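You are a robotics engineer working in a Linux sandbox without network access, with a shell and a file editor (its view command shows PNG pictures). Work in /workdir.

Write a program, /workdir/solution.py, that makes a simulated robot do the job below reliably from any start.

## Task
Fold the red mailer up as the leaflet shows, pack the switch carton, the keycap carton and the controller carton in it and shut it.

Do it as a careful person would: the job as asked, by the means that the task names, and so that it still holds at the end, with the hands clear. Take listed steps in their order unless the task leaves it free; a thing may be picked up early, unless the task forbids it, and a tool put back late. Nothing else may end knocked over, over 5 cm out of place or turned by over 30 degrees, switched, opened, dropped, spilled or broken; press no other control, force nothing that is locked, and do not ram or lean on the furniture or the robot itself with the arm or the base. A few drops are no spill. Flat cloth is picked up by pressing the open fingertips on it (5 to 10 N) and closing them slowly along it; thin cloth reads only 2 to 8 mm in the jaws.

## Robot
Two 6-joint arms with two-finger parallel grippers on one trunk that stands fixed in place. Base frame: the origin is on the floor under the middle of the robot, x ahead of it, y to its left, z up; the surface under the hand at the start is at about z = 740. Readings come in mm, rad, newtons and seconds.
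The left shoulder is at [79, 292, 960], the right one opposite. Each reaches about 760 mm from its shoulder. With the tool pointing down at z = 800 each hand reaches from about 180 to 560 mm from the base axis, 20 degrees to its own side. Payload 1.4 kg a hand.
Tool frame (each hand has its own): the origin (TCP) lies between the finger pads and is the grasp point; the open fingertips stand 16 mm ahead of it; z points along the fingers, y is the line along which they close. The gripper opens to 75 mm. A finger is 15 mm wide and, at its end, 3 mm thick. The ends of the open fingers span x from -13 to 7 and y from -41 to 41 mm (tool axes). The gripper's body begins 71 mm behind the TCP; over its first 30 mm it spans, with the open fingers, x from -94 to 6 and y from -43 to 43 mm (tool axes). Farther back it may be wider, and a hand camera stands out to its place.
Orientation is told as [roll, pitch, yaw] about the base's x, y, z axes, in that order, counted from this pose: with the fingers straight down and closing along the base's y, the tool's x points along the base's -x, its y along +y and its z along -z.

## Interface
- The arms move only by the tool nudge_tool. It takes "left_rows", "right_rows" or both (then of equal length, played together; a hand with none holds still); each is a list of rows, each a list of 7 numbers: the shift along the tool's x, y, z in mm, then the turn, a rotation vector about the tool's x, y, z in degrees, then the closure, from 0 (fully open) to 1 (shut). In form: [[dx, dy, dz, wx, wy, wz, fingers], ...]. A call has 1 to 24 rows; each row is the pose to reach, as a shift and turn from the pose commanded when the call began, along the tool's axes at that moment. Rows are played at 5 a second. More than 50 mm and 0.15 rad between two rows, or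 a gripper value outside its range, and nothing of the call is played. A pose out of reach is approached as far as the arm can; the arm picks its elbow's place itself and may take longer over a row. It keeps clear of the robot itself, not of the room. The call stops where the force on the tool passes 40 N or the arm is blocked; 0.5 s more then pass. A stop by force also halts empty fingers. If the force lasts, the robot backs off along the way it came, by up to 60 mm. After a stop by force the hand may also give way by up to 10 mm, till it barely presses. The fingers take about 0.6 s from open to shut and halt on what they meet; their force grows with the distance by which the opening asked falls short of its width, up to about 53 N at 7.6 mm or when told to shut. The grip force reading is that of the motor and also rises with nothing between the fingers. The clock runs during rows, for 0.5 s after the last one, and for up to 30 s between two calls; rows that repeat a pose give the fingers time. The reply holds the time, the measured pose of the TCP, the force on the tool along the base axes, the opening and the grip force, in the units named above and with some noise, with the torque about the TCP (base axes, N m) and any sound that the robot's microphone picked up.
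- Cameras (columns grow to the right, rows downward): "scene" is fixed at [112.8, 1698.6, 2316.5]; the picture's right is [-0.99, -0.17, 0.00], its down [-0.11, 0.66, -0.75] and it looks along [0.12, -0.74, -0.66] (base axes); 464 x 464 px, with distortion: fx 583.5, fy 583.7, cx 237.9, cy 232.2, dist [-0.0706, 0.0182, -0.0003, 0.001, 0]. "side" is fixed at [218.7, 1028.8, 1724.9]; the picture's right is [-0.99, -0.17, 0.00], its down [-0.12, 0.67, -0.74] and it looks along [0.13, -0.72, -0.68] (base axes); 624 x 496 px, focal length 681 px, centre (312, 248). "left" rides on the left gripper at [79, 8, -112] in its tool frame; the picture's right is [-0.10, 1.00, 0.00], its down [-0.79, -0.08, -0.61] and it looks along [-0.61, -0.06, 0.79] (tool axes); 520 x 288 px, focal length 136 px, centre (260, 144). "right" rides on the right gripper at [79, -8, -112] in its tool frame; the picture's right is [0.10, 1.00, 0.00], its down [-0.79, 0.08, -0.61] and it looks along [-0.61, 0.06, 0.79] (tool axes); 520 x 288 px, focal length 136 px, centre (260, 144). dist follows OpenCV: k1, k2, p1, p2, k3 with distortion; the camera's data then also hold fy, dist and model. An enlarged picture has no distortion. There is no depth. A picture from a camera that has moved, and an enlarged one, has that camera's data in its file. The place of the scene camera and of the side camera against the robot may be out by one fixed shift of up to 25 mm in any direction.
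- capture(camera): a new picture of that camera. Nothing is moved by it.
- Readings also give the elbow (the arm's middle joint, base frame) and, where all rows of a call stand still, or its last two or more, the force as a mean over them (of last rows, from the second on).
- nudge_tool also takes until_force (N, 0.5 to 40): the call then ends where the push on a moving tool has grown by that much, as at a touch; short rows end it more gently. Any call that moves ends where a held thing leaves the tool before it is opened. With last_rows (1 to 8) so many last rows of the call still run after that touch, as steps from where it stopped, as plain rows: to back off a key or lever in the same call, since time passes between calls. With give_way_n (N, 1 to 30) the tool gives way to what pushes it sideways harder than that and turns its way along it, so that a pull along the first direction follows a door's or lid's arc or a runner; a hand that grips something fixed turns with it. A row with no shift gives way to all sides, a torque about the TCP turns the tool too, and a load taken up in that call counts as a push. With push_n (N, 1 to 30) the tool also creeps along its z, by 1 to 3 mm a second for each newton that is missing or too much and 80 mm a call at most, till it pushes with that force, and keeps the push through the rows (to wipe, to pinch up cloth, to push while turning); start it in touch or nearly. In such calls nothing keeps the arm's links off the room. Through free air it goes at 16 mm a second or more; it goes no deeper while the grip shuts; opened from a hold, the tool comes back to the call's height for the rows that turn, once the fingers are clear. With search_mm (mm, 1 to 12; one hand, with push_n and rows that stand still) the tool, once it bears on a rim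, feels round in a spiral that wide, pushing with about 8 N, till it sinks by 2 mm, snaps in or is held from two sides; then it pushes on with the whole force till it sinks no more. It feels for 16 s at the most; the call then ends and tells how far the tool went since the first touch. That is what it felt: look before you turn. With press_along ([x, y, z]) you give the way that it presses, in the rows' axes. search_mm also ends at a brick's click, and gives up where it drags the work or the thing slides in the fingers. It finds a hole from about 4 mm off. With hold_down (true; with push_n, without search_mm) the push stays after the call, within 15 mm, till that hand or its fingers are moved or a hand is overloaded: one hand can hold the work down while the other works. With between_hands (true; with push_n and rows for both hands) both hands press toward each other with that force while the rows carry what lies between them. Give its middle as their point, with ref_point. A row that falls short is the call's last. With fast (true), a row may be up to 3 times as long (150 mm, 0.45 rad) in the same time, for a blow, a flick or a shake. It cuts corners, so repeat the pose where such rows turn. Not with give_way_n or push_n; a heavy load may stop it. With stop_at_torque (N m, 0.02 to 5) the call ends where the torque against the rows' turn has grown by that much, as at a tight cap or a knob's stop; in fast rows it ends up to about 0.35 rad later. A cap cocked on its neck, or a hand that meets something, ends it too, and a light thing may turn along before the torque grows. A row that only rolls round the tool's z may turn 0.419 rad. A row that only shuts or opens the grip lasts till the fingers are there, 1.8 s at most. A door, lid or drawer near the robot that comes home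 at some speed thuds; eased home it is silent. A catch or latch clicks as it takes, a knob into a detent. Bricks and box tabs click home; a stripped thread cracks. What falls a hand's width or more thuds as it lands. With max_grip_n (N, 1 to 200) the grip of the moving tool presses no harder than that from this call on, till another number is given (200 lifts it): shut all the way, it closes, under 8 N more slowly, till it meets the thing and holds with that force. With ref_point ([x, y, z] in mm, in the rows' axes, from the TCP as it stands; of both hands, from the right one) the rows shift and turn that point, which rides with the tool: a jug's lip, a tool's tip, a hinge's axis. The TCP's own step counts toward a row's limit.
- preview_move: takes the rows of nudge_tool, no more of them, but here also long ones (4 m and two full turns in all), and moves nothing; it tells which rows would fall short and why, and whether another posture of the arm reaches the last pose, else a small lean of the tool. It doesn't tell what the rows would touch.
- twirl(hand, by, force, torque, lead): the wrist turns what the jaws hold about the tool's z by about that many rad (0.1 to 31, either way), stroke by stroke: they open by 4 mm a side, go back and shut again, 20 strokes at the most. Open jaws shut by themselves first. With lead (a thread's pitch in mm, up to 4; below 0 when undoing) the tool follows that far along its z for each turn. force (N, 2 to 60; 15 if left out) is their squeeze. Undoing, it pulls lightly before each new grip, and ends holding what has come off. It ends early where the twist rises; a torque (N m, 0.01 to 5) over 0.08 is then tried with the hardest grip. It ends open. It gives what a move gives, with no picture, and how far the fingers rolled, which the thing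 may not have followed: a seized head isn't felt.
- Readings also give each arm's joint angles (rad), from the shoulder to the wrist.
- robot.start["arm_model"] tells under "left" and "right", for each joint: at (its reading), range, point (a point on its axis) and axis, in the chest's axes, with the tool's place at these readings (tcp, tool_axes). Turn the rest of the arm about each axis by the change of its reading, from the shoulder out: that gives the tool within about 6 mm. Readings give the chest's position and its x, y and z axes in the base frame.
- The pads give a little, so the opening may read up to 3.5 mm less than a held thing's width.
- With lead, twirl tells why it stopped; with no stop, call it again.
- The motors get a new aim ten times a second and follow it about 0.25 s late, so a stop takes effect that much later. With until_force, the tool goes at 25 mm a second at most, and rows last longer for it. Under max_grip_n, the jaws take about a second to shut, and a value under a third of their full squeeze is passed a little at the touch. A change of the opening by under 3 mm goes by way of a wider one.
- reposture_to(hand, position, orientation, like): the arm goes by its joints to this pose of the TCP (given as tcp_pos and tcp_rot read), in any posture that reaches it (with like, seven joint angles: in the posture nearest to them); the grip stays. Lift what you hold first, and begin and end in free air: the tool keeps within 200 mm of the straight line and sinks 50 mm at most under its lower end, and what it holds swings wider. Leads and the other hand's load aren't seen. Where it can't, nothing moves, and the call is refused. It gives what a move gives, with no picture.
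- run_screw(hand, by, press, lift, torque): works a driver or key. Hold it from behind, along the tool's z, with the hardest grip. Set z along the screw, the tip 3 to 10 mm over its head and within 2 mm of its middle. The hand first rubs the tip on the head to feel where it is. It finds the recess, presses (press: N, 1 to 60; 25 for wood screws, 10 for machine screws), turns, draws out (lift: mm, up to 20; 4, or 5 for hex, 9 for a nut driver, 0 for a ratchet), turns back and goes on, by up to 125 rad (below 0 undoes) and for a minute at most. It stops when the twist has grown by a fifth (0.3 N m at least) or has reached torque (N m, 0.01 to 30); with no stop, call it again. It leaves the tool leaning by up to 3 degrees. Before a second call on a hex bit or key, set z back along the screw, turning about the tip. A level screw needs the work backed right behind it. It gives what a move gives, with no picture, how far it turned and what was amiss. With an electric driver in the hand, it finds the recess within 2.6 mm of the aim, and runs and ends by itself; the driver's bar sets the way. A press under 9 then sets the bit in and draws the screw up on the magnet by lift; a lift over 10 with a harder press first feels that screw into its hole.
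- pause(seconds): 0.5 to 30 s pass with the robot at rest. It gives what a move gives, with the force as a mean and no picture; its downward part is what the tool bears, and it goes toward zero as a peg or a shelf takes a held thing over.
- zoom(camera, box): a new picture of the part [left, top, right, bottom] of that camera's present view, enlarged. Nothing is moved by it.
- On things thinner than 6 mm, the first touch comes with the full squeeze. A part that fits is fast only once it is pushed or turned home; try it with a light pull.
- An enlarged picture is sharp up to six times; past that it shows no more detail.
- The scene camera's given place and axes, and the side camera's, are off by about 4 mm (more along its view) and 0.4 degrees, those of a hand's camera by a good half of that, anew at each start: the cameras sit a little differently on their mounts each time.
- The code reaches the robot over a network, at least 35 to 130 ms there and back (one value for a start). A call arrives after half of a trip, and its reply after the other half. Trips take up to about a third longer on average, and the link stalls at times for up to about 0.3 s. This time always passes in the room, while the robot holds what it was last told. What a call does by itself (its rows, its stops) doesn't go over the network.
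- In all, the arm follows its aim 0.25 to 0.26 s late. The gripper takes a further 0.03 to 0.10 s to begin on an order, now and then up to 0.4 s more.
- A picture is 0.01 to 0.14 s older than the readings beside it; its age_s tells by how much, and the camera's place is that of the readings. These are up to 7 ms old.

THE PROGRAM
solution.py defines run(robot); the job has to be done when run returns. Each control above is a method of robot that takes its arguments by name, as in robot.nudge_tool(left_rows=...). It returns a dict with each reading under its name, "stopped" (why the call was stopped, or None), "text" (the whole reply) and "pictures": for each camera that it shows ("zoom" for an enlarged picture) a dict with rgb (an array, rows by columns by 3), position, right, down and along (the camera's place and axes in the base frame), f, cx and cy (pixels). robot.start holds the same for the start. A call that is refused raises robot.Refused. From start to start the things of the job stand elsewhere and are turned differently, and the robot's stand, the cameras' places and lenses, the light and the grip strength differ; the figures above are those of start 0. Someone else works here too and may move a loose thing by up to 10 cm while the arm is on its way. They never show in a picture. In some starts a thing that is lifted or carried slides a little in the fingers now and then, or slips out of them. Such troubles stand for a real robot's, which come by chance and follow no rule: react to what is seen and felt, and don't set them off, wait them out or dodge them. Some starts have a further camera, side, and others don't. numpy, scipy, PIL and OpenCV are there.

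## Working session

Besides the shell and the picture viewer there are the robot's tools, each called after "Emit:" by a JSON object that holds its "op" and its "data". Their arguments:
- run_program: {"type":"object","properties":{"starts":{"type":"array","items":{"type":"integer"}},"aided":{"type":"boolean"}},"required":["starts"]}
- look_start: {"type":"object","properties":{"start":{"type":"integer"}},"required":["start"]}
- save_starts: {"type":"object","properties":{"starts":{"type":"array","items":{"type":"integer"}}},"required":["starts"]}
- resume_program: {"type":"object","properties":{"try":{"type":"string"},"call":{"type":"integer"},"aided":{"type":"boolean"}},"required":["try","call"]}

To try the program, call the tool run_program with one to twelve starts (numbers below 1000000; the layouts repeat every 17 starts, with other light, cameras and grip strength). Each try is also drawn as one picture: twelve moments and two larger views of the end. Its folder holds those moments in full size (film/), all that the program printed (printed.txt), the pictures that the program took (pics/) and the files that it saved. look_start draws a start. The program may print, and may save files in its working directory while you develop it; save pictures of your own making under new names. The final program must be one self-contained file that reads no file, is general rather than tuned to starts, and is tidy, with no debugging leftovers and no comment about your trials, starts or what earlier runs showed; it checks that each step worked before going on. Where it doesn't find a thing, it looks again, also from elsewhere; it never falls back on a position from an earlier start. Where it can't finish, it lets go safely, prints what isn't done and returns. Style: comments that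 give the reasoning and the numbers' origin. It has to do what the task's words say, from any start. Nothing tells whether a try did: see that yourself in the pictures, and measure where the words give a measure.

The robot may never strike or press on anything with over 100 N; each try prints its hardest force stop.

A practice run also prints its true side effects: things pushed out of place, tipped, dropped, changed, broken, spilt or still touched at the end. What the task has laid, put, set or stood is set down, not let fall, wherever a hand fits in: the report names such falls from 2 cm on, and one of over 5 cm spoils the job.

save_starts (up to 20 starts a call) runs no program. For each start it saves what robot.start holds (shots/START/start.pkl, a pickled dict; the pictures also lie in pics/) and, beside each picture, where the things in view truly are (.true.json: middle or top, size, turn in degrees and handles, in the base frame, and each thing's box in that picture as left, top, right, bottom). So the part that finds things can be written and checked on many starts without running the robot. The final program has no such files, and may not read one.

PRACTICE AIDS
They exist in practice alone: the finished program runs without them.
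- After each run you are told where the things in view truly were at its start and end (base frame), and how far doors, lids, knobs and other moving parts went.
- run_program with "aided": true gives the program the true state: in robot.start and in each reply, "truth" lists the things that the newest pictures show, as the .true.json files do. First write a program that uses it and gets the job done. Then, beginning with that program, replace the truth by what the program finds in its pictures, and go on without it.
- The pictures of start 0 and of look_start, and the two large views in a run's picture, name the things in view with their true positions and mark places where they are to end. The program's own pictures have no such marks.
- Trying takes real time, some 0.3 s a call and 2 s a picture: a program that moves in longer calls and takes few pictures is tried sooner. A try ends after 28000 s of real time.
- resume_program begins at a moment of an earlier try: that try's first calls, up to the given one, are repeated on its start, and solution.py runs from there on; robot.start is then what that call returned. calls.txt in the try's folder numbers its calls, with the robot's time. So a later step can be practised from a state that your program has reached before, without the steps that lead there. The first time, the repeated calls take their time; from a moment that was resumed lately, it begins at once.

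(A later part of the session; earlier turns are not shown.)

```bash
cd /workdir; cat src/f_look.py src/i_pack.py src/j_lid.py
```

```text
# ------------------------------------------------------------------------- looking and common moves

# From beside the mailer the fingers hide nothing of it. From there, though, the front wall and its
# ears stand before other card; from farther back they show against the table.
BESIDE = Way((240, -20, 150), held(10, 15), gap=0)
FARTHER_BACK = Way((200, 90, 80), held(20, 0, 55), gap=0)
FINGER_END = np.array([[x, y, 16.0] for x in (-4, 6) for y in (-2.2, 2.2)])


def lookout_frame(rig):
    return on_table(np.clip(rig.box[0, 3], 310, 430), np.clip(rig.box[1, 3], -50, 50), -90)


def scan_creases(shots, box, fold, ranges):
    """Try each of the named creases through its range and keep the angle that covers the card best."""
    fold = dict(fold)
    for name, (low, high) in 2 * list(ranges.items()):
        angles = [fold.get(name, 0), *np.arange(low, high + 1, 8.0)]
        scores = np.array([overlap(shots, box, {**fold, name: angle}) for angle in angles])
        if scores.max() > scores[0] + 120:
            fold[name] = angles[scores.argmax()]
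    return fold


def fit_mailer(shots, box, fold, ranges):
    """The mailer's pose and angles near the expected ones, or else within 12 cm; and their mismatch."""
    best = np.inf, box, fold
    doubt = {name: 8 if name in ranges else 2.5 for name in PANELS if name in ranges or fold.get(name, 0) > 3}
    for span, turn in ((24, 6), (120, 32)):
        fit = fit_edges(shots, search_box(shots, box, fold, span, turn), fold, doubt)
        for _ in range(2):
            angles = scan_creases(shots, fit.box, fit.fold, ranges)
            if angles == fit.fold:
                break
            fit = fit_edges(shots, search_box(shots, fit.box, angles, 9, 3), angles, doubt)
        wrong = mismatch(shots, fit.box, fit.fold)
        if wrong < best[0]:
            best = wrong, fit.box, fit.fold
        if wrong < 0.02:
            break
    return best


def shots_from(rig, way, frame):
    rig.mirror(way, way, frame=frame)
    return [rig.shot(hand) for hand in HANDS]


def look(rig, ranges):
    """Stand back and bring the model up to date; `ranges` bounds the creases that may have changed."""
    frame = lookout_frame(rig)
    if 'back' in rig.fold:      # any jolt moves the standing lid
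        ranges = {**{name: rig.fold.get(name, 0) + np.array([-16, 16]) for name in ('back', 'lid')}, **ranges}
    rig.shots = shots_from(rig, BESIDE, frame)
    if 'front' in ranges:
        rig.shots += shots_from(rig, FARTHER_BACK, frame)
        rig.mirror(BESIDE, frame=frame)
    wrong, box, fold = fit_mailer(rig.shots, rig.box, rig.fold, ranges)
    if wrong > 0.06:
        # Look again from above and let every crease that has been worked take any angle.
        rig.shots += shots_from(rig, shifted(BESIDE, (-20, -30, 60)), frame)
        rig.mirror(BESIDE, frame=frame)
        every = {**dict.fromkeys(rig.fold, (0, 104)), **ranges}
        second = fit_mailer(rig.shots, box, fold, every)
        if second[0] < 0.6 * wrong:
            (wrong, box, fold), ranges = second, every
    if wrong > 0.15:
        raise Trouble('the mailer does not look as expected')
    rig.box = box
    rig.fold.update({name: fold[name] for name in ranges})


def withdraw(rig):
    """After a mishap: let go and back out along the fingers. The hand that pinches thin card
    goes last, so that the mailer does not come along with the other one."""
    for hand in sorted(HANDS, key=rig.width, reverse=True):
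        gap = min(rig.width(hand) + 30, FULL_GAP) if rig.width(hand) > 1.5 else 0
        here = Row(rig.arm[hand].true_pose(), np.zeros(6), gap)
        for rows in ([here] * 4, [here._replace(pose=here.pose @ pose([0, 0, -80]))]):
            with suppress(Trouble):     # the swing below starts from wherever the hand has got to
                rig.move(hand, *rows, max_grip_n=200)
    for hand in HANDS:
        rig.swing(hand, BESIDE._replace(gap=None), lookout_frame(rig))
        rig.resync(hand)


def on_panel(fold, name, point):
    return apply(panel_poses(fold)[name], point)


def sole(turn):
    """The lowest corner of the shut fingers."""
    return FINGER_END[(FINGER_END @ turn[2]).argmin()]


def land(place, turn, force, top=25):
    """Set the fingers down gently and press."""
    return ([Way(np.add(place, (0, 0, z)), turn, part=sole(turn), gap=0) for z in (top, 13, 7, 3.5)]
            + [Way(place, turn, (0, 0, -newtons), sole(turn)) for newtons in (min(force, 2), force)])


def pin(place, turn, force):
    """Come in from the side, over the walls, and hold the card down on the table."""
    return [Way(np.add(place, shift), turn, gap=0) for shift in ((25, -10, 105), (8, -4, 45))] + land(place, turn, force)


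def unpin(place, turn):
    return [Way(place, turn, (0, 0, -2), sole(turn))] + [Way(np.add(place, shift), turn)
                                                        for shift in ((0, 0, 8), (8, -4, 45), (25, -10, 105))]


def sliding(place, turn, direction, press):
    """A fingertip that takes something along. It holds (0.75) only a little better than the table (0.5)."""
    return Way(place, turn, press * (0.52 * unit(direction + 1e-6) - [0, 0, 1]), sole(turn))


def drag(rig, goal):
    """Slide the mailer toward a pose, by 40 degrees at most, under two fingertips."""
    start, press = rig.box, 8
    askew = wrapped(yaw_of(start) + 90)
    goal = blend(start, goal, 1 / max(1, np.ceil(abs(askew) / 40)))
    down, along, up = {}, {}, {}
    for hand in HANDS:
        mirrored = np.array([SIDE[hand], 1, 1])
        if abs(askew) > 50:
            # 95 mm from its middle the flat blank is whole all round; midway the hands stand side by side.
            spot = rz(np.copysign(20, askew) - askew) @ (mirrored * (95, 0, CARD))
        else:
            spot = mirrored * (180, 0, CARD)
        path = np.array([mirrored * apply(inv(AHEAD) @ blend(start, goal, s), spot) for s in np.linspace(0, 1, 9)])
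        # Near the robot the wrist leans away from it, for the camera's sake; far from it, toward it.
        turn = held(15, np.interp(path[:, 1].min(), [230, 330, 420], [-16, 0, 12]))
        down[hand] = [Way(path[0] + [20, 0, 60], turn), *land(path[0], turn, press)]
        along[hand] = [sliding(b, turn, b - a, press) for a, b in zip(path, path[1:])]
        up[hand] = [Way(path[-1] + [0, 0, z], turn) for z in (0, 30)]
    rig.move_both(down, AHEAD)
    rig.box = goal
    rig.move_both(along, AHEAD, in_step=True)
    rig.move_both(up, AHEAD)


# ----------------------------------------------------------------------------------------- packing
# Where across the tray each carton goes. The thick fingers fit between the side walls only within
# 40 mm of the middle, or within 55 mm if they lean 12 degrees toward it. The last carton needs a gap
# of 48 mm for itself and the fingers; this leaves it 62, and 14 mm on each side for the wings.

BERTHS = {'switch': -51, 'keycap': 50, 'controller': -1}
PACKING_PITCH = 25      # keeps the fingers' back off the lid and their front off the front wall


def pack(rig, name):
    """Set a carton down in the tray, lengthwise, and clear of where the tuck and the wings will come."""
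    hand = pick(rig, name, [PACKING_PITCH]).hand
    berth = BERTHS[name] * SIDE[hand]
    lean = -12 * round(berth / 50)

    def over(u, above, v=5, lean=lean):
        return shifted(grip_on(PACKING_PITCH, lean, above), (u, v, 0))

    rig.move(hand, over(180, LOW, -20, 0))
    check_held(rig)
    rig.move(hand, over(150, HIGH, -20, 0), over(berth, HIGH, -10), over(berth, HIGH - 6), over(berth, HIGH - 6))
    check_held(rig)
    rig.move(hand, *[over(berth, above) for above in (50, 30, 15, 6, CARD, CARD)])
    if rig.lag(hand)[2] < -7:
        raise Trouble(f'the {name} carton caught on something')
    rig.grip([hand], rig.width(hand) + 7)
    del rig.cartons[name]
    rig.packed.add(name)
    rig.carrying = None
    rig.move(hand, over(berth, 30), over(berth, 70), over(berth, 85, -25), over(150, 95, -25, 0))


def in_tray(rig, name):
    """Whether a carton was set down there and a good part of its top is seen between the walls."""
    if name not in rig.packed:
        return False
    width, length, height = SIZES[name]
    u, v = np.meshgrid(np.arange(-84, 85, 2.0), np.arange(-48, 49, 2.0))
    points = apply(rig.box, np.dstack([u, v, np.full_like(u, CARD + height)]))
    beside = apply(rig.box, np.dstack([u + 130 * np.sign(u), v, 0 * u]))
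    seen = False
    for shot in rig.shots:
        bare = shot.at(shot.background, beside) > 0.9
        if bare.sum() > 100:
            table = np.log(np.median(shot.at(shot.rgb, beside)[bare], 0) + 3)
            seen = seen | (shot.at(carton_pixels(shot, name, table)[0], points) > 0.5)
    seen = cv2.morphologyEx(np.atleast_2d(seen).astype('u1'), cv2.MORPH_OPEN, np.ones((5, 5), 'u1'))
    return 4 * seen.sum() > 0.3 * width * length


# -------------------------------------------------------------------------------- shutting the lid
# `ajar` is the lid's angle over the tray. Tuck and wings spring back to about 50 degrees, so each of
# them has to be held while it goes in: the wings first, as they meet the walls first.

BESIDE_WING = Way((200, 10, 160), held(35, 0, 60), gap=45)
WALL_TOP = (90, -20, 62)        # a firm place on a finished side wall


def ajar_of(rig):
    return 180 - rig.fold['back'] - rig.fold.get('lid', 0)


def on_wing(fold, wing, down=0, slant=40, **rest):
    panel = panel_poses({**fold, 'right wing': wing})['right wing']
    return pinching(panel, (119, 170, CARD / 2), slant, force=(0, 0, -down), **rest)


def fold_tuck(rig):
    """Take the tuck from its side and turn it square, while the left hand steadies the lid by its wing."""
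    start, wing = rig.fold.get('tuck', 0), rig.fold.get('left wing', 0)

    def bent(tuck, share):
        # The lid is drawn back to 98 degrees meanwhile, so that its own crease does not take a set.
        return {**rig.fold, 'tuck': tuck, 'lid': rig.fold.get('lid', 0) - share * (98 - ajar_of(rig))}

    def on_tuck(tuck, share, **rest):
        # Toward the end the wrist stays a little high, which keeps it off its limit.
        return pinching(panel_poses(bent(tuck, share))['tuck'], (57, 234, CARD / 2), 15, lean=90 + 4 * (tuck / 93) ** 2,
                        force=(0, share, 0), **rest)

    rig.move_both({'right': [Way((200, 20, 190), held(40, 0, 60), gap=45), *[on_tuck(start, 0, out=out) for out in (75, 35, 0)]],
                   'left': [BESIDE_WING, *[on_wing(rig.fold, wing, out=out) for out in (55, 25, 0)]]})
    rig.grip(HANDS, 0, 40)
    for steps in (np.linspace((start, 0), (93, 1), 7)[1:], [(93, 1)] * 10, ((72, 0.5), (52, 0))):
        rig.move_both({'right': [on_tuck(*step) for step in steps],
                       'left': [on_wing(bent(*step), wing, 3) for step in steps]}, in_step=True)
    rig.move_both({'right': [on_tuck(52, 0, out=out, gap=22) for out in (0, 35, 75)],
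                   'left': [on_wing(rig.fold, wing, out=out, gap=22) for out in (0, 25, 55)]}, max_grip_n=200)
    rig.fold['tuck'] = 50


def on_lid(ajar, force, above=0, pitch=0, gap=0):
    """The far finger on the lid."""
    return Way(on_panel({'back': 90, 'lid': 90 - ajar}, 'lid', (5, 178.6, 0)) + [0, 0, above], rx(pitch) @ held(40, 0, 90),
               rx(-ajar) @ [0, 0, -force], (4, -gap / 2, 16), gap)


def lead_wings_in(rig):
    """Take both wings by their tips, turn them square and draw the lid down till the side walls hold them.

    The walls catch the wings at 62 degrees. The left hand then takes the lid over: it lays its fingers
    across the tuck's crease and presses the lid on to 40 degrees, where the wings' friction keeps it.
    """
    start, leaning = ajar_of(rig), rig.fold['back']
    wings = {hand: rig.fold.get(f'{hand} wing', 0) for hand in HANDS}

    def carried(ajar, wing=91, down=0, **rest):
        # Below 64 degrees the hands cannot turn with the lid, as their cameras would meet the table.
        back = np.interp(ajar, [start - 20, start], [90, leaning])
        return on_wing({'back': back, 'lid': 180 - ajar - back}, wing, down, 40 + max(0, 64 - ajar), **rest)

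    def on_ridge(ajar, force=0, above=0):
        return Way(on_panel({'back': 90, 'lid': 90 - ajar}, 'tuck', (40, 209.6, CARD / 2)) + [0, 0, 3 + above],
                   rz(40) @ held(0, 70), (0, -0.2 * force, -force), (6, 0, -8))

    let_go = [carried(50, out=out, gap=14) for out in (0, 18, 36)] + [Way((135, -55, 135), rz(20) @ held(0, 55), gap=0)]
    rig.move_both({hand: [BESIDE_WING, *[carried(start, wings[hand], out=out) for out in (55, 25, 0)]] for hand in HANDS})
    rig.grip(HANDS, 0, 35)
    rig.move_both({hand: [carried(*step, 2) for step in np.linspace((start, wings[hand]), (max(start, 82), 91), 6)[1:]]
                   for hand in HANDS}, in_step=True)
    rig.mirror(*[carried(ajar, down=3) for ajar in (80, 74, 69, 64)])
    rig.grip(HANDS, 0, 12, 2)
    rig.mirror(*[carried(ajar, down=4) for ajar in (59, 54, 50, 50)])
    rig.move('left', *let_go, shifted(on_ridge(56), (70, -5, 45)), on_ridge(56, 0, 30), on_ridge(56, 0, 10),
             on_ridge(55, 1), on_ridge(53, 4))
    rig.move('right', *let_go, max_grip_n=200)
    rig.move('left', *[on_ridge(ajar, 4) for ajar in (49, 45, 41, 40)])
    rig.wait(SETTLE)
    rig.move('left', on_ridge(40), on_ridge(42, 0, 15), on_ridge(42, 0, 40), shifted(on_ridge(42), (90, 10, 60)))
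    rig.fold.update({'back': 90, 'lid': 46, 'left wing': 88, 'right wing': 88})


def squeezing(ajar, tuck, moment, above=0):
    """The open fingers astride the tuck's crease. Closing them folds the tuck under the lid; together
    they put `moment` on the lid's own crease."""
    on_tuck, on_lid = np.interp(tuck, [55, 118], [40, 33]), np.interp(tuck, [50, 110], [25, 31])
    poses, edge = panel_poses({'back': 90, 'lid': 90 - ajar, 'tuck': tuck}), PANELS['tuck'].at[1]
    far, near = apply(poses['lid'], (5, edge - on_lid, 0)), apply(poses['tuck'], (5, edge + on_tuck, 0))
    span, depth = far - near, edge - PANELS['lid'].at[1]
    tuck_force = 163 * np.clip((tuck - 52) / 41, 0, 1) / on_tuck
    lid_force = max(0, moment - tuck_force * (on_tuck + depth * cos(tuck))) / (depth - on_lid)
    turn = rx(np.degrees(np.arctan2(span[2], span[1]))) @ held(np.interp(tuck / 2 - ajar, [-30, 10], [58, 40]), 0, 90)
    return Way((far + near) / 2 + [0, 0, above], turn, -tuck_force * rx(tuck - ajar)[:, 2] - lid_force * rx(-ajar)[:, 2],
               (4, 0, 16), np.linalg.norm(span))


def shut_lid(rig):
    """Fold the tuck under, lower it behind the front wall and press the lid home."""
    start, tuck, wall = ajar_of(rig), rig.fold['tuck'], (WALL_TOP, held(25, 12))
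    rig.move_both({'left': [shifted(squeezing(start, tuck, 0), (110, -20, 60)), squeezing(start, tuck, 0, 35)],
                   'right': [Way((140, -25, 115), wall[1]), *land(*wall, 20)]})
    rig.move('left', squeezing(start, tuck, 0, 10), squeezing(start, tuck, 0, 2))
    # From 100 degrees on, the tuck's edge passes inside the front wall; it does so with the lid at 29.
    # The card's forces are not known well enough for that, so each stroke makes up for the last one's lag.
    lag = ZERO
    for step in (*np.linspace((start, tuck, 60), (43, 112, 140), 6)[1:], (43, 112, 140), (37, 112, 170),
                 (32, 112, 200), (27, 112, 220), (22, 110, 230), (21, 108, 230)):
        way = squeezing(*step)
        rig.move('left', way._replace(place=way.place + lag))
        lag = np.clip(rig.lag('left'), (-5, -25, -6), (5, 25, 8))
    rig.move('left', *[on_lid(*step) for step in ((21, 4, 0, 20, 48), (19, 4, 0, 5, 60), (10, 5, 0, 3, 60), (0, 6, 0, 0, 60), (-2, 7, 0, 0, 60))])
    rig.wait(SETTLE)
    rig.move('left', *[on_lid(0, 0, above, 0, 60) for above in (0, 15, 40)])
    rig.move('right', *unpin(*wall))
    rig.fold.update(back=90, lid=90, tuck=88)
```

```bash
cd /workdir; cat src/h_tray.py src/k_main.py
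```

```text
# ------------------------------------------------------------------------------- folding the tray
# Measured on the card: a crease yields at about 190 N mm (front and back wall), 175 (lid), 163 (tuck),
# 110 (side wall) and 95 (wing). It goes to 140 degrees at most and springs back to about half of its
# farthest angle, so walls and ears are bent all the way and then rest at a little over 80 degrees.

FRONT_CREASE = crease('front')[0]
SETTLE = 4      # seconds for which a crease is held at its farthest


def pinching(panel, point, slant, out=0, lean=90, **rest):
    """The fingers on both faces of a panel. They reach in from its side, slanted toward its crease;
    `out` draws them back along themselves."""
    return Way(apply(panel, np.add(point, (out * cos(slant), out * sin(slant), 0))),
               panel[:3, :3] @ rz(slant) @ held(lean), **rest)


def lift_back(rig):
    """Raise the back wall from the table, with the lid as its lever.

    No finger fits under flat card, so the right one presses against the far edge of the lid's wing
    and takes it up by friction. That lasts to 40 degrees and leaves the lid 8 degrees up, enough to
    get under it for two further passes. The left hand holds the blank down.
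    """
    def push(back, turn, along, part, lift=None, reach=196):
        place = on_panel({'back': back, 'lid': np.interp(back, [0, 14, 25], [0, 10, 9])}, 'right wing', (103, reach, CARD))
        out = unit((place - crease('back')[0]) * [0, 1, 1])
        lift = np.interp(back, [0, 14, 25], [0, 2, 1.5]) if lift is None else lift
        # The wing's edge is slanted, so a part of the push goes sideways.
        return Way(place, turn, -along * (out + [0.3 * out[1], 0, 0]) + lift * np.cross([1, 0, 0], out), part)

    low, steep, upright = held(8, 18, -10), held(15, 10, -10), held(20)
    end, shank = np.array([6, 0, 13]), np.array([6, 0, 2])
    middle, flap = ((5, -20, CARD), held(30, 0, 90)), ((142, 15, CARD), held(35, -5))
    angle = rig.fold.get('back', 0)
    rig.move('right', Way((190, 170, 110), held(12, 15), gap=0))
    if angle < 28:
        behind = [Way((106, 215, 60), low, part=end), Way((105, 206, 9), low, part=end)]
        rig.move_both({'right': behind, 'left': pin(*middle, 18)})
        if angle < 6:
            rig.move('right', Way((105, 203, CARD), low, (0, 0, -1), end),
                     *[Way((103, 196, CARD), low, force, end) for force in ((-0.5, -2, -1), (-1.2, -4.5, -1))],
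                     *[push(back, held(8, max(18, back + 14), -10), 4.5, end)
                       for back in (0, 1, *range(2, 18, 2), 18, 21, 24, 27, 31, 35, 39)],
                     shifted(push(39, held(8, 45, -10), 0, end), (5, 15, 10)), *behind)
        rig.move('right', Way((103, 196, 19), low, (-1, -3, 0), shank),
                 *[push(back, low, 4, shank) for back in (10, 14, 18, 24, 30, 38, 46)],
                 *[push(back, steep, max(0, (78 - back) / 8), shank) for back in range(54, 95, 8)],
                 *[push(back, steep, 0, shank, 0, reach) for back, reach in ((80, 196), (65, 199), (50, 204), (27, 212))])
        angle = 35
        # The lid is about to swing over the base, so the left hand moves out to the side flap.
        rig.move('left', Way(np.add(middle[0], (0, 0, 37)), middle[1]), *land(*flap, 18, 37))
    else:
        rig.move_both({'right': [shifted(push(angle - 8, steep, 0, shank, 0, 210), (u, 0, 0)) for u in (60, 0)],
                       'left': pin(*flap, 18)})
    rig.move('right', *[push(back, steep, np.interp(back, [60, 80], [2, 0]), shank, (back - angle + 8) / 42)
                        for back in np.linspace(angle - 8, 90, 8)],
             *[push(back, upright, 0, (6, 0, 15), reach=184) for back in (100, 110, 120, 130, 140, 144)])
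    rig.wait(SETTLE)
    rig.move('right', *[push(back, upright, 0, (6, 0, 15), 0, 184) for back in (130, 115, 100, 85, 70, 60)])
    rig.move_both({'right': [Way((200, 110, 140), upright), Way((200, -20, 140), upright)], 'left': unpin(*flap)})
    rig.fold.update({'back': 81, 'right wing': 8})


def start_front(rig):
    """Lift the front wall's edge off the table: hold that wall down and tip the rest up by the lid."""
    start, lid = rig.fold['back'], rig.fold.get('lid', 0)

    def hold(tipped, back, pull=0, **rest):
        # The wing is taken a little bent, which keeps the wrist off its limit.
        panel = about(FRONT_CREASE, rx(tipped)) @ panel_poses({'back': back, 'lid': lid, 'right wing': 17})['right wing']
        return pinching(panel, (110, 170, CARD / 2), 30, force=pull * panel[:3, 1], part=ZERO, **rest)

    aside, wall = Way((230, 0, 160), held(25, 5, 60), gap=45), ((40, -72, CARD), held(35, 22, 90))
    rig.move_both({'right': [aside, *[hold(0, start, out=out) for out in (70, 45, 20, 0, 0)]],
                   'left': [Way((100, -90, 70), wall[1]), *land(*wall, 15)]})
    rig.grip(['right'], 0, 25, 2)
    # The back crease is opened meanwhile, or the lid would come over the left hand.
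    rig.move('right', *[hold(tipped, np.interp(tipped, [0, 55], [start, 55]), min(3, tipped / 4.3))
                        for tipped in (5, 13, 20, 30, 40, 48, 55)])
    rig.wait(SETTLE)
    rig.move('right', hold(45, 58, 2), hold(35, 61, 1), hold(25, 63))
    rig.move('left', *unpin(*wall)[:3], Way((120, -90, 90), wall[1]))
    rig.move('right', hold(12, 64), hold(0, 65), hold(0, 65))
    rig.grip(['right'], 45, rows=2)
    rig.move('right', hold(0, 65, out=30), hold(0, 65, out=60), aside)
    rig.fold.update(front=24, back=66)


def raise_front(rig):
    """Wedge a finger under the front wall and bend the wall inward, over the finger that holds the base."""
    start, base = rig.fold['front'], ((28, 22, CARD), held(22, 6, 90))

    def push(angle, moment=0, along=0):
        pitch = np.interp(angle, [35, 70, 95, 125], [28, 18, 20, 45])
        out, inward = rx(-angle) @ [0, -1, 0], rx(-angle) @ [0, 0, 1]
        # While the finger's face (14 degrees off its axis) is steeper than the wall, it bears on the wall's edge.
        wedge = max(0, 104 - pitch - angle)
        tip = FRONT_CREASE + [27, 0, 0] + (58 - 14 * cos(wedge)) * out - (CARD / 2 + 14 * sin(wedge)) * inward
        return Way(tip, held(43, pitch, 90), moment / (58 if wedge > 2 else 43) * inward - along * out, (1, -2.2, 16))

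    rig.move_both({'right': [shifted(push(start), shift) for shift in [(50, -20, 80)] * 10 + [(8, -16, 14), (0, -9, 0)]],
                   'left': pin(*base, 21)})
    angles = [*np.arange(start, 58, 10), *[angle for angle in (65, 75, 85, 95, 105, 117, 129, 141) if angle > start]]
    rig.move_both({'right': [push(angle, min(270, 9 * (angle - start)), np.interp(angle, [25, 55, 75], [2, 1.5, 0]))
                             for angle in angles],
                   'left': [Way(*base, (0, -2, -21), sole(base[1]))]})
    rig.wait(5 * SETTLE)
    rig.move_both({'right': [push(130, 200), push(115, 130), push(100, 60), push(85), push(72), Way((72, -100, 110), held(30, 15, 90))],
                   'left': [Way(*base, (0, 0, -19), sole(base[1]))] * 9 + unpin(*base)})
    rig.fold['front'] = 82


def behind_lid(rig, back, force=0, out=0):
    """A finger behind the lid, next to its wing. The lid's crease gives 2.5 degrees for each newton."""
    place = on_panel({'back': back, 'lid': rig.fold.get('lid', 0) + 2.5 * force}, 'lid', (92 + out, 172, -2.5))
    return Way(place, rx(np.interp(back, [75, 110, 140], [-5, 12, 22])) @ held(62, 0, 90), rx(back) @ [0, 0, force])


def raise_back(rig):
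    """Bend the back wall all the way inward once more: it was drawn outward while the front wall was lifted."""
    start, flap = rig.fold['back'], ((142, 5, CARD), held(35))
    rig.move_both({'right': [Way((230, 20, 130), held(45, 5, 60)), behind_lid(rig, start - 6, out=65), behind_lid(rig, start - 6)],
                   'left': pin(*flap, 18)})
    rig.move('right', *[behind_lid(rig, back, 2.6 * (back - start) / (140 - start)) for back in np.linspace(start, 142, 8)])
    rig.wait(SETTLE)
    rig.move('right', *[behind_lid(rig, back, max(0, (back - 82) / 25)) for back in (130, 115, 100, 85, 72)])
    rig.move_both({'right': [behind_lid(rig, 72, out=65), Way((230, 0, 150), held(25, 5, 50))], 'left': unpin(*flap)})
    rig.fold['back'] = 82


def fold_ears(rig, hand):
    """Turn the two ears of one side inward, each with a fingertip that goes round its crease."""
    def push(end, angle, force=0, radius=34):
        normal = np.array([sin(angle), end * cos(angle), 0])
        place = np.array([90 + radius * cos(angle), end * (53 - radius * sin(angle)), 13]) + 5 * normal
        return Way(place, held(40, np.interp(angle, [40, 120], [0, 18]) * (end > 0), -62), -force * normal)

    base, turn = ((25, 12, CARD), held(25, 17, 90)), held(40, 0, -62)
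    holding = pin(*base, 19)
    for name, end in ((f'{hand} back ear', 1), (f'{hand} front ear', -1)):
        if rig.fold.get(name, 0) < 74:
            rig.move_both({hand: [Way((185, 40 * end, 90), turn), Way((160, 70 * end, 35), turn), push(end, -18, radius=38)],
                           OTHER[hand]: holding})
            holding = holding[-1:]
            rig.move(hand, *[push(end, angle, 2.2) for angle in (10, 30, 50, 70, 90, 110, 125, 141)])
            rig.wait(SETTLE)
            rig.move(hand, push(end, 125, 1.4), push(end, 105, 0.6), push(end, 85), push(end, 60), Way((150, 25 * end, 30), turn))
            rig.fold[name] = 80
    rig.move_both({hand: [Way((185, -30, 100), turn)], OTHER[hand]: unpin(*base)})


def side_stands(rig, hand):
    return rig.fold.get(f'{hand} outer', 0) > 82


def shift_mailer(rig, goal):
    """Bring the mailer to a pose: by its right side wall once that is finished, else under the fingertips."""
    def astride(above, gap=None):
        return Way((89.8, -25, 32 + above), held(0, 27), gap=gap)

    if not side_stands(rig, 'right'):
        drag(rig, goal)
        return
    rig.move('right', shifted(astride(70, 28), (30, -20, 0)), astride(45), astride(0), astride(0))
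    rig.grip(['right'], 0, 25)
    start, rig.box = rig.box, goal
    rig.move('right', *[rig.resolve('right', astride(0), blend(start, goal, share)) for share in (0.25, 0.5, 0.75, 1, 1, 1)])
    rig.move('right', astride(0, 28), astride(45), shifted(astride(70), (30, -20, 0)), max_grip_n=200)


def on_side(rig, hand, above=0, press=0, gap=None, tipped=0):
    """The fingers astride a side of the tray, be it two ears or a finished wall, with their tips on the card.
    The pitch keeps their back off the lid. `tipped` turns the tray about that side's crease."""
    tip = about(np.array([93.0, 0, 0]), ry(tipped))
    place = 89.8 if side_stands(rig, hand) else 94, 13, CARD + above
    return Way(apply(tip, place), tip[:3, :3] @ held(0, 38), (0, 0, -press), (6, 0, 16), gap)


def hold_side(rig, hand):
    """Take the tray by one side, so that the other hand can work on the opposite one.

    A side wall closes only if front and back stand at 83 degrees or more; else the ears' corners are in
    its way. The front wall is nudged up to where it can rest. The back wall cannot rest that steeply,
    so it is held upright while its ear is clamped. The lid's wing is then brushed back, out of the flap's way.
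    """
    def before_front(angle, force=0):
        out, inward = rx(-angle) @ [0, -1, 0], rx(-angle) @ [0, 0, 1]
        return Way(FRONT_CREASE + [50, 0, 0] + 44 * out - CARD / 2 * inward, held(35, 20, 90), force * inward, (1, -2.2, 16))

    def before_wing(v, force=0, out=0):
        return Way((114 + out, v, 120 + out / 2), rx(15) @ held(62, 0, 90), (0, force, 0))

    on, other = partial(on_side, rig, hand), OTHER[hand]
    rig.move(hand, shifted(on(85, gap=30), (25, -30, 0)), *[on(above) for above in (65, 13, 7, 3.5)], on(0, 2), on(0, 18))
    if side_stands(rig, hand):
        rig.grip([hand], 0, 40)
        return
    aside, in_front = Way((240, 20, 110), held(50, 5, 80)), shifted(before_front(55), (110, -25, 60))
    rig.move(other, in_front, shifted(before_front(55), (20, -10, 10)),
             *[before_front(*step) for step in ((58, 0), (75, 0.5), (85, 1.2), (90, 1.5), (90, 1.5), (84, 0.6), (76, 0), (62, 0))],
             in_front, aside, behind_lid(rig, 60, out=65),
             *[behind_lid(rig, *step) for step in ((60, 0), (72, 0.3), (80, 0.5), (85, 0.6), (85, 0.6))])
    rig.grip([hand], 0, 40)
    rig.move(other, behind_lid(rig, 76), behind_lid(rig, 76, out=65), before_wing(25, out=45), before_wing(25),
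             before_wing(45, 0.3), *[before_wing(61, 0.7)] * 2, before_wing(45), before_wing(35, out=60))


FLAP_V, FLAP_TURN = -8, held(55, 26)


def under_flap(angle, force=2):
    """A finger on the outer wall's part of a side flap."""
    out, inward = ry(-angle) @ [1, 0, 0], ry(-angle) @ [0, 0, 1]
    return Way([93, FLAP_V, CARD / 2] + 44 * out - 3.5 * inward, FLAP_TURN, force * (inward - 0.35 * out))


def raise_flap(rig, hand):
    """Stand a side flap up. To get a finger under it, the other hand tips the tray by 8 degrees."""
    def at(u, z, force=ZERO):
        return Way((u, FLAP_V, z), FLAP_TURN, force)

    other = OTHER[hand]
    rig.move_both({hand: [at(255, 80), at(245, 15), at(245, 15)], other: [on_side(rig, other, 0, 6, tipped=8)]})
    rig.move(hand, at(195, 9))
    # Leaning 2 degrees the other way, that hand then keeps the whole base down.
    rig.move_both({hand: [at(190, 20)], other: [on_side(rig, other, 0, 10), on_side(rig, other, 0, 18, tipped=-2)]})
    rig.move(hand, at(180, 30, (-0.7, 0, 0.5)), at(155, 36, (-1, 0, 0.3)), *map(under_flap, (50, 65, 80, 88)))


def roll_side(rig, hand):
    """Raise one side flap, roll it over the ears and press it down inside till its tabs click."""
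    def straddle(upper, lower, force):
        """One finger bends the inner wall, the other one keeps the outer wall up (90 N mm) against that."""
        upper, lower = (np.array([u, FLAP_V, z]) for u, z in (upper, lower))
        span = upper - lower
        gap, keep = np.linalg.norm(span), max(0, (90 + np.cross(upper - [93, 0, CARD / 2], force)[1]) / lower[2])
        return Way(upper, held(np.degrees(np.arctan2(span[2], -span[0])), 26), force, (1, gap / 2, 16), gap,
                   [((-keep, 0, 0), (1, -gap / 2, 16))])

    def rolled(angle, low):
        top = np.array([np.interp(angle, [0, 90], [93, 86]), 0, np.interp(angle, [0, 90], [66, 60])])
        out, inward = ry(-angle) @ [0, 0, 1], ry(-angle) @ [-1, 0, 0]
        return straddle((top + 42 * out - np.interp(angle, [45, 150], [3.5, 1.5]) * inward)[::2], (95, low), 2.6 * inward)

    other = OTHER[hand]
    hold_side(rig, other)
    raise_flap(rig, hand)
    rig.move(hand, straddle((96, 102), (130, 50), (-1, 0, 0)), straddle((80, 101), (113, 48), (-1.5, 0, -0.5)),
             *[rolled(*step) for step in ((45, 42), (70, 42), (90, 42), (110, 40), (130, 32))])
    # The fingers end astride the double wall and squeeze it. Leaning inward, they shear the inner wall down.
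    astride, rig.clicked = Way((89.6, FLAP_V + 6, 14), held(0, 26)), False
    rig.move(hand, rolled(150, 25), *[shifted(astride, (-10, 0, 0), (-1, 0, -1))._replace(gap=32)] * 2)
    rig.move(hand, shifted(astride, (-6, 0, 0))._replace(gap=0), *[astride] * 3, max_grip_n=40)
    for grip, lean, down in ((5, -5, 0), (5, -5, 12), (20, -6, 24), (20, -10, 24)):
        if not rig.clicked:
            rig.move(hand, Way(astride.place, held(lean, 26), (0, 0, -down)), max_grip_n=grip)
    # A push on the wall's top sends the tabs the last millimetre home.
    rig.move(hand, astride, astride._replace(gap=26), shifted(astride, (0, -28, 60)),
             *[Way((89.6, -27, z), astride.turn, (0, 0, -down), gap=5)
               for z, down in ((72, 0), (66, 0), (62, 2), (62, 20), (62, 20), (62, 2), (72, 0))],
             Way((130, -50, 110), held(10, 20)))
    rig.move(other, on_side(rig, other, 0, 2), on_side(rig, other, 2, gap=26), on_side(rig, other, 65),
             shifted(on_side(rig, other, 85), (25, -30, 0)), max_grip_n=200)
    rig.fold.update({f'{hand} {name}': angle for name, angle in
                     (('outer', 90), ('top', 81), ('inner', 99), ('front ear', 90), ('back ear', 90))}, front=84, back=86)


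# ---------------------------------------------------------------------------------------- the job

# `done` tells from the last look whether the step is needed; `ranges` bounds the creases that it moves;
# `place` is where the mailer has to lie for it.
Step = namedtuple('Step', 'title done act ranges place', defaults=(None,))
TRIES = 4
WORKPLACE = on_table(425, 0, -90)       # both hands reach all round the tray here


def recover(rig):
    if rig.carrying:
        put_back(rig)
    withdraw(rig)


def carry_out(rig, step, tries=TRIES):
    """Repeat a step till its result is seen."""
    for _ in range(tries):
        if step.done():
            return
        if step.place is not None and not near(rig.box, step.place, 16, 6):
            carry_out(rig, Step('bring the mailer to its place', lambda: near(rig.box, step.place, 10, 4),
                                partial(shift_mailer, rig, step.place), {}), 14)
        try:
            step.act()
        except Trouble as trouble:
            print(f'While trying to {step.title}: {trouble}')
            recover(rig)
        look(rig, step.ranges)
    if not step.done():
        raise Trouble(f'could not {step.title}')


def plan(rig):
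    """The steps in the leaflet's order, each with its test."""
    def past(least, *names):
        return lambda: all(rig.fold.get(name, 0) >= least for name in names)

    lid = {'back': (0, 96), 'lid': (-8, 16), 'right wing': (0, 24)}
    walls = {'front': (48, 96), 'back': (48, 96), 'lid': (-8, 8)}
    flaps = {'tuck': (0, 96), 'left wing': (0, 96), 'right wing': (0, 96)}
    for name in SIZES:
        yield Step(f'put the {name} carton aside', partial(parked, rig, name), partial(park, rig, name), {})
    # The flat lid reaches far, so the blank lies as near as the table's edge allows: it has lain that near before.
    nearest = apply(rig.box, RIM)[:, 0].min()
    yield Step('lift the back wall', past(55, 'back'), partial(lift_back, rig), lid,
               on_table(np.clip(nearest + 55, 290, 370), -20, -90))
    yield Step('lift the front wall', past(14, 'front'), partial(start_front, rig), {**lid, 'front': (0, 40)}, WORKPLACE)
    yield Step('raise the front wall', past(77, 'front'), partial(raise_front, rig), {**walls, 'front': (0, 96)}, WORKPLACE)
    yield Step('raise the back wall', past(76, 'back'), partial(raise_back, rig), walls, WORKPLACE)
    for hand in ('right', 'left'):
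        ears = f'{hand} front ear', f'{hand} back ear'
        yield Step(f'fold the {hand} ears in', past(74, *ears), partial(fold_ears, rig, hand),
                   {**walls, **dict.fromkeys(ears, (0, 96))}, WORKPLACE)
    for hand in ('right', 'left'):
        yield Step(f'roll the {hand} side wall', partial(side_stands, rig, hand), partial(roll_side, rig, hand),
                   {**walls, **{f'{hand} {name}': (0, 104) for name in ('outer', 'top', 'inner')}}, WORKPLACE)
    for name in BERTHS:
        yield Step(f'pack the {name} carton', partial(in_tray, rig, name), partial(pack, rig, name), {}, WORKPLACE)
    yield Step('fold the tuck', past(40, 'tuck'), partial(fold_tuck, rig), {**flaps, 'lid': (-8, 16)}, WORKPLACE)
    wings = 'left wing', 'right wing'
    yield Step('lead the wings in', lambda: past(78, *wings)() and ajar_of(rig) < 58, partial(lead_wings_in, rig),
               {'lid': (0, 96), **flaps})
    yield Step('shut the lid', lambda: past(78, 'tuck', *wings)() and ajar_of(rig) < 7, partial(shut_lid, rig),
               {'lid': (0, 96), **flaps})


def get_bearings(rig):
    for _ in range(TRIES):
        try:
            calibrate(rig)
            survey(rig, SIZES)
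            return
        except Trouble as trouble:
            print(f'While looking round: {trouble}')
    raise Trouble('the mailer was not found')


def run(robot):
    rig, steps = Rig(robot), None
    try:
        get_bearings(rig)
        steps = list(plan(rig))
        while steps:
            carry_out(rig, steps[0])
            steps.pop(0)
        print('The mailer is folded, packed and shut.')
    except Trouble as trouble:
        print(f'Stopped: {trouble}. Not done:', '; '.join(step.title for step in steps) if steps else 'the whole job')
        with suppress(Trouble):
            recover(rig)
```

```bash
cd /workdir; cat tools/t17.py tools/trace.py tools/hooks.py tools/tail.py tools/lg.sh tools/ed.py tools/x5.py; cat src/c_model.py
```

```text
from dry import *
import dry
T=pickle.load(open('/workdir/dev/truth.pkl','rb'))
Rig.width=lambda s,h:s.arm[h].gap if s.arm[h].gap else 30
Rig.shot=lambda s,h,b=None:None
G=pick.__globals__
for n in(2,4,10,13,15,16):
    print('####',n); rig=fake(3); m=T[n]['red mailer']; rig.box=on_table(*m['centre'][:2],m['yaw'])
    W={k:on_table(*T[n][k+' carton']['centre'][:2],T[n][k+' carton']['yaw']-90) for k in SIZES}
    G['find_carton']=lambda shots,name,*a,**k:W[name]
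    def sl(rig,h,name,p,f=slide_nearer): f(rig,h,name,p); W[name]=rig.cartons[name]; print('   slid',name,p,W[name][:2,3].round())
    G['slide_nearer']=sl
    rig.mirror(Way(*[CALIBRATION_VIEWS[-1][0]],held(*CALIBRATION_VIEWS[-1][1]),gap=0),frame=AHEAD); survey(rig,SIZES)
    for k in SIZES: park(rig,k); W[k]=rig.cartons[k]; rig.mirror(BESIDE,frame=lookout_frame(rig))
    G['slide_nearer']=slide_nearer if False else sl.__defaults__[0]
rig.fold={f"{h} {n}":a for h in HANDS for n,a in(("outer",90),("top",81),("inner",99),("front ear",90),("back ear",90))}; rig.fold.update(front=84,back=90,lid=3)
for b in((445,25,-85),(380,-60,-100),(490,70,-80)):
    rig.box=on_table(*b); rig.mirror(BESIDE,frame=lookout_frame(rig)); shift_mailer(rig,WORKPLACE); rig.mirror(BESIDE,frame=lookout_frame(rig)); survey(rig,[]); rig.mirror(BESIDE,frame=lookout_frame(rig))
def true_box():
    m=DEV['truth'].get('red mailer'); return None if m is None else on_table(*m['centre'][:2],m['yaw'])
def box_err(rig):
    B=true_box(); return '' if B is None else 'err %.0f %.0f %.1f'%(*(rig.box-B)[:2,3],wrapped(yaw_of(rig.box)-yaw_of(B)))
_solve=solve_errors
def solve_errors(rig,views):
    o=_solve(rig,views)
    if o[2].max()>4: log('  solve',len(views),o[2])
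    return o
_centre=centre_camera
def centre_camera(rig,hand):
    o=_centre(rig,hand)
    if not o: log('  centre failed',hand)
    return o
_blank=view_blank
def view_blank(rig,hand):
    o=_blank(rig,hand)
    if o is None: log('  no blank',hand,DEV['calls'])
    return o
_fit=fit_mailer
def fit_mailer(*a):
    o=_fit(*a); DEV.setdefault('wrong',[]).append(round(float(o[0]),3)); return o
def looked(rig,r,ranges):
    T=true_fold(); w=DEV.pop('wrong',None); fresh={LONG.get(k,k) for k in DEV['fresh']}
    s=' '.join('%s=%.0f%s'%(short(k),rig.fold.get(k,0),'/%.0f%s'%(T[k],'' if k in fresh else '?') if k in T else '') for k in PANELS if k in ranges and (abs(rig.fold.get(k,0))>3 or abs(T.get(k,0))>3) or abs(rig.fold.get(k,0)-T.get(k,rig.fold.get(k,0)))>7)
    return '%s @%.0f %.0f %.0f %s | %s'%(w,*rig.box[:2,3],yaw_of(rig.box),box_err(rig),s)
def carton_err(rig,name):
    e=DEV['truth'].get(name+' carton')
    if e is None or name not in rig.cartons: return ''
    c=rig.cartons[name]; return '%s %.0f %.0f (%.0f %.0f %.0f)'%(name[0],*c[:2,3],*(c[:2,3]-e['centre'][:2]),(yaw_of(c)+90-e['yaw']+90)%180-90)
def packed_at(rig,name):
    e=DEV['truth'].get(name+' carton'); B=true_box()
    return '' if e is None else '%s uvz %s yaw %.0f tilt %s'%(name,apply(inv(B),e['centre']).round(),wrapped(2*(e['yaw']-yaw_of(B)-90))/2,e.get('tilt'))
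traced('calibrate',lambda rig,r:box_err(rig))
traced('look',looked)
traced('survey',lambda rig,r,names:' '.join(carton_err(rig,n) for n in names))
traced('pick',lambda rig,r,name,*a:'p%d w%.1f %s'%(r.pitch,rig.width(r.hand),carton_err(rig,name)))
for _n in('park','shift_mailer','slide_nearer','lift_back','start_front','raise_front','raise_back','fold_ears','fold_tuck','lead_wings_in','shut_lid','withdraw','put_back','pack'): traced(_n)
traced('roll_side',lambda rig,r,h:'click' if rig.clicked else '')
_in_tray=in_tray
def in_tray(rig,name):
    o=_in_tray(rig,name)
    if o or name not in rig.cartons: log('  in_tray',o,packed_at(rig,name))
    return o
_carry=carry_out
def carry_out(rig,step,*a):
    c=DEV['calls']; _carry(rig,step,*a)
    if not a:
        DEV['step']=DEV.get('step',0)+1
        if DEV['calls']>c: save(rig,str(DEV['step']))
        if DEV['step']==DEV.get('until'): raise SystemError('until')
def go_on(rig,first):
    DEV['step']=first; _list=list(plan(rig))
    for step in _list[first:]: carry_out(rig,step)


# ======================================================================== development hooks
import base64, pickle, traceback, time, functools
DEV = dict(calls=0, truth={}, fresh=[], record=True, depth=0)
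def log(*a):
    with open('log.txt','a') as f: print(*[np.round(x,1).tolist() if isinstance(x,np.ndarray) else (round(float(x),2) if isinstance(x,float) else x) for x in a],file=f)
def rec(**k):
    with open('rec.pkl','ab') as f: pickle.dump(k,f)
LONG={'front wall':'front','back wall':'back','tuck flap':'tuck'}
for _w in HANDS:
    for _a,_b in(('outer wall','outer'),('wall top','top'),('inner wall','inner'),('front ear','front ear'),('back ear','back ear'),('lid wing','wing')): LONG[_w+' '+_a]=_w+' '+_b
def short(n): return n if ' ' not in n else ''.join(w[0] for w in n.split())
def true_fold(): return {LONG.get(k,k):e['now'] for k,e in DEV['truth'].items() if 'now' in e}
def angles(fresh=True):
    m=DEV['truth'].get('red mailer')
    if m is None: return ''
    return ' '.join('%s=%.0f'%(short(LONG.get(k,k)),e['now']) for k,e in sorted(DEV['truth'].items()) if 'now' in e and abs(e['now'])>.5 and (k in DEV['fresh'] or not fresh))+' | %d %d y%d t%s'%(*m['centre'][:2],m['yaw'],m.get('tilt'))
_read=Rig.read
def read(s,r):
    for e in r.get('truth',[]): DEV['truth'][e['name'].replace('red mailer ','')]=e
    if 'truth' in r: DEV['fresh']=[e['name'].replace('red mailer ','') for e in r['truth']]
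    return _read(s,r)
Rig.read=read
_call=Rig.call
def call(s,control,**k):
    DEV['calls']+=1; r=_call(s,control,**k)
    if control not in('capture','zoom'):
        DEV['moved']=DEV['calls']
        extra=[l for l in r['text'].split('\n') if l and not l.startswith(('left_','right_','chest','t:','stops so far')) and 'joints allow' not in l]
        if r['stopped'] or extra: log('  !! call',DEV['calls'],r['stopped'],extra)
        if control=='nudge_tool': rec(kind='move',call=DEV['calls'],r={k:v for k,v in r.items() if k not in('pictures','text')},true={h:a.true_pose() for h,a in s.arm.items()},box=s.box)
    else: DEV['pic']=r['pictures'][k['camera'] if control=='capture' else 'zoom']
    return r
Rig.call=call
_shot=Rig.shot
def shot(s,hand,box=None):
    o=_shot(s,hand,box)
    if DEV['record']: rec(kind='shot',call=DEV['calls'],hand=hand,pic=dict(DEV['pic']),camera=o.camera,q=s.arm[hand].q,box=s.box,fold=dict(s.fold),truth=dict(DEV['truth']),fresh=DEV['fresh'],tag=DEV.get('tag'),cartons=dict(s.cartons))
    return o
Rig.shot=shot
def save(rig,name):
    st={k:v for k,v in rig.__dict__.items() if k not in('robot','reply','shots')}
    st['arm']={h:{k:(v.__dict__ if k=='chain' else v) for k,v in a.__dict__.items()} for h,a in rig.arm.items()}
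    pickle.dump((st,{k:DEV[k] for k in('calls','truth','fixed','step') if k in DEV}),open('st_%s.pkl'%name,'wb')); log('   = st',name,'call',DEV.get('moved'))
def restore(robot):
    L=[pickle.loads(base64.b64decode(s)) for s in STATE.split()]
    st,d=min(L,key=lambda s:sum(np.abs(s[0]['arm'][h]['q']-np.array(robot.start[h+'_joint angles'])[JOINTS]).sum() for h in HANDS)) if len(L)>1 else L[0]; DEV.update(d)
    for h,d in st['arm'].items():
        a=Arm.__new__(Arm); a.__dict__.update(d); a.chain=Chain.__new__(Chain); a.chain.__dict__.update(d['chain']); st['arm'][h]=a
    rig=Rig.__new__(Rig); rig.__dict__.update(st); rig.robot=robot; rig.shots=[]; DEV['calls']-=DEV.get('back',2); rig.__dict__.setdefault('doubted',[]); rig.__dict__.setdefault('packed',set(SIZES)-set(rig.cartons)); rig.read(robot.start); return rig
_init=Rig.__init__
def init(s,robot):
    DEV['fixed']={c:{**p,'rgb':np.zeros(p['rgb'].shape[:2]+(0,))} for c,p in robot.start['pictures'].items() if c not in HANDS}; _init(s,robot)
Rig.__init__=init
def peek(rig,p=(0,0,40),half=170):
    cam='side' if 'side' in DEV['fixed'] else 'scene'; pic=DEV['fixed'][cam]; X=apply(inv(camera_pose(pic))@rig.box,p)
    x,y=X[:2]/X[2]*pic['f']+[pic['cx'],pic['cy']]; w=half/X[2]*pic['f']; H,W=pic['rgb'].shape[:2]
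    rig.call('zoom',camera=cam,box=[float(b) for b in(max(0,x-w),max(0,y-w),min(W,x+w),min(H,y+w))])
def loc(rig,h): return apply(inv(rig.box),rig.arm[h].tip())*[SIDE[h],1,1]
def st(rig,h,*a): log('   ',*a,h[0],loc(rig,h),'off',-rig.lag(h),'w',rig.width(h),angles())
def overlay(shot,box,fold):
    im=np.ascontiguousarray(shot.rgb[...,::-1].astype('u1')); im=cv2.resize(im,None,fx=2,fy=2,interpolation=cv2.INTER_CUBIC)
    for T,p in zip(seen_faces(inv(shot.camera)@box,fold),PANELS.values()):
        X=apply(T,p.outline)
        if X[:,2].min()>10: cv2.polylines(im,[np.round((shot.pixel(X)*2+.5)*16).astype('i4')],True,(0,255,0),1,cv2.LINE_AA,4)
    return im
def traced(name,after=None):
    f=globals()[name]
    @functools.wraps(f)
    def g(rig,*a,**k):
        t=rig.reply['t']; c=DEV['calls']; old=DEV.get('tag'); DEV['tag']=name; txt=' '.join(str(x) for x in a if isinstance(x,(str,int,float)))
        try: r=f(rig,*a,**k)
        except Trouble as e: log('XX',name,txt,'call',DEV['calls'],repr(e)[:150]); raise
        finally: DEV['tag']=old
        extra=after(rig,r,*a) if after else ''
        log('%s %s c%d t%.0f'%(name,txt,DEV['calls'],rig.reply['t']),extra or ''); return r
    globals()[name]=g

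_run=run
def run(robot):
    t0=time.time()
    try: _run(robot)
    except Exception as e: log('EXC',repr(e)[:200],[(f.name,f.lineno) for f in traceback.extract_tb(e.__traceback__)])
    log('real time',time.time()-t0,'cpu',time.process_time())
#!/bin/bash
# lg.sh run [from-step]
D=/workdir/runs/$1; [ -d $D ] || D="$D*"; for d in $D; do echo "#### $(basename $d)"; awk -v s="${2:-0}" 's==0||f{print} $0~"= st "s" "{f=1}' $d/log.txt | grep -v "^park\|^shift_mailer  c\|real time\|^withdraw\|^put_back\|!! call [0-9]* stopped" | sed 's/ the commanded pose is now the measured one//; s/None \[//; s/Trouble(//; s/ (the readings are from.*//; s/the force on the tool passed its limit at//; s/ err [-0-9. ]*|//; s/ [lr][ti]=[0-9/?-]*//g; s/ t[0-9]* / /' | awk '/^   = st/{printf " [st%s]",$3; next} /^look/{sub(/^look +/,""); printf " > %s",$0; next} /heard/{printf " <%s %s>",$3,$5; next} {printf "\n%s",$0}' | tr -d "']" | cut -c1-${W:-200}; echo; done
def sub(f,*pairs):
    f='/workdir/src/'+f if not f.startswith('/') else f
    s=open(f).read()
    for a,b in zip(pairs[::2],pairs[1::2]):
        assert s.count(a)==1,(f,a,s.count(a)); s=s.replace(a,b)
    open(f,'w').write(s)
def block(f,start,end,new):
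    f='/workdir/src/'+f if not f.startswith('/') else f
    s=open(f).read(); i=s.index(start); j=s.index(end,i) if end else len(s)
    open(f,'w').write(s[:i]+new+s[j:])
_play=Rig.play
def play(s,paths,**o):
    try: _play(s,paths,**o)
    finally:
        if DEV.get('tag') in DEV.get('watch',()):
            peek(s,(0,10,70),150)
            for h in paths: st(s,h,DEV['calls'])
Rig.play=play
_full=run
def run(robot):
    if robot.start['t']<1:
        DEV['watch']=('lead_wings_in','shut_lid'); return _full(robot)
    _carry.__defaults__=(1,)
    rig=restore(robot); DEV['until']=18; DEV['watch']=('lead_wings_in','shut_lid')
    go_on(rig,DEV['step'])
# -------------------------------------------------------------------------------------- the mailer
# The mailer's frame: origin on the table under the middle of the base, u to the right, v toward
# the lid, z up. The outlines are those of the flat blank, measured in pictures of it.

CARD = 3.0      # thickness; the creases lie in the middle of it
# A panel hangs on its parent by a crease through `at`, square to the direction `out`.
Panel = namedtuple('Panel', 'parent at out outline')


def panels():
    def symmetric(half):
        return half + [(-u, v) for u, v in half[::-1]]

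    def flipped(points, along_u, along_v=1):
        return [(u * along_u, v * along_v) for u, v in points][::along_u * along_v]

    table = {
        'base': (None, None, None, symmetric([(93, -51.5), (93, 51.5)])),
        'front': ('base', (0, -51.5), (0, -1),
                  symmetric([(0, -98.6), (5.6, -100), (9.6, -104), (11, -109.4), (90, -109.4), (90, -51.5)])),
        'back': ('base', (0, 51.5), (0, 1), symmetric([(90, 51.5), (90, 110)])),
        'lid': ('back', (0, 110), (0, 1), symmetric([(82.3, 110), (82.3, 209.6)])),
        'tuck': ('lid', (0, 209.6), (0, 1),
                 symmetric([(77.3, 209.6), (77.3, 240), (75.6, 248.3), (70.8, 255.3), (63.8, 259.9), (55.5, 261.6)]))}
    ear = [(90, 55), (133, 55), (137.4, 59.3), (137.4, 91.7), (112.8, 105.9), (90, 107.4)]
    for hand, s in SIDE.items():
        for name, parent, u, outline in (
                ('outer', 'base', 93, flipped([(93, -51.5), (99, -53), (151.3, -53), (151.3, 53), (99, 53), (93, 51.5)], s)),
                ('top', hand + ' outer', 151.3, flipped([(151.3, -48.9), (158.1, -48.7), (158.1, 48.7), (151.3, 48.9)], s)),
                ('inner', hand + ' top', 158.1, flipped([(158.1, -48.7), (214, -45.5), (214, 45.5), (158.1, 48.7)], s)),
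                ('front ear', 'front', 90, flipped(ear, s, -1)),
                ('back ear', 'back', 90, flipped(ear, s)),
                ('wing', 'lid', 82.3, flipped([(82.3, 113.4), (90.4, 114.2), (97.5, 117.3), (104.9, 122.4), (115, 132.1),
                                               (123, 142.5), (131, 155), (131, 186), (82.3, 203.2)], s))):
            table[f'{hand} {name}'] = (parent, (u * s, 0), (s, 0), outline)
    return {name: Panel(*entry[:3], np.array([(u, v, 0.0) for u, v in entry[3]])) for name, entry in table.items()}


PANELS = panels()


def crease(name):
    """A point of a crease and its axis, in the flat blank."""
    panel = PANELS[name]
    return np.array([*panel.at, CARD / 2]), np.array([panel.out[1], -panel.out[0], 0.0])


def panel_poses(fold):
    """For each panel, what takes its points from the flat blank to the folded mailer."""
    poses = {'base': np.eye(4)}
    for name, panel in list(PANELS.items())[1:]:
        point, axis = crease(name)
        poses[name] = poses[panel.parent] @ about(point, rotation(axis * np.radians(fold.get(name, 0))))
    return poses


def carried_by(name):
    return [name] + [moved for child, panel in PANELS.items() if panel.parent == name for moved in carried_by(child)]


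def rim_points(spacing=4):
    """Points along all outlines: the number of their panel, their place and the outward direction."""
    points = []
    for index, panel in enumerate(PANELS.values()):
        for a, b in zip(panel.outline, np.roll(panel.outline, -1, 0)):
            count = int(np.linalg.norm(b - a) / spacing)
            points += [(index, a + (b - a) * (i + 0.5) / count, np.cross(unit(b - a), [0, 0, 1])) for i in range(count)]
    return map(np.array, zip(*points))


RIM_PANEL, RIM, RIM_OUT = rim_points()
RIM_MOVED_BY = {name: np.isin(np.array(list(PANELS))[RIM_PANEL], carried_by(name)) for name in PANELS}


def place_rim(poses, points):
    T = np.array(list(poses))[RIM_PANEL]
    return np.einsum('nij,nj->ni', T[:, :3, :3], points) + T[:, :3, 3]
```

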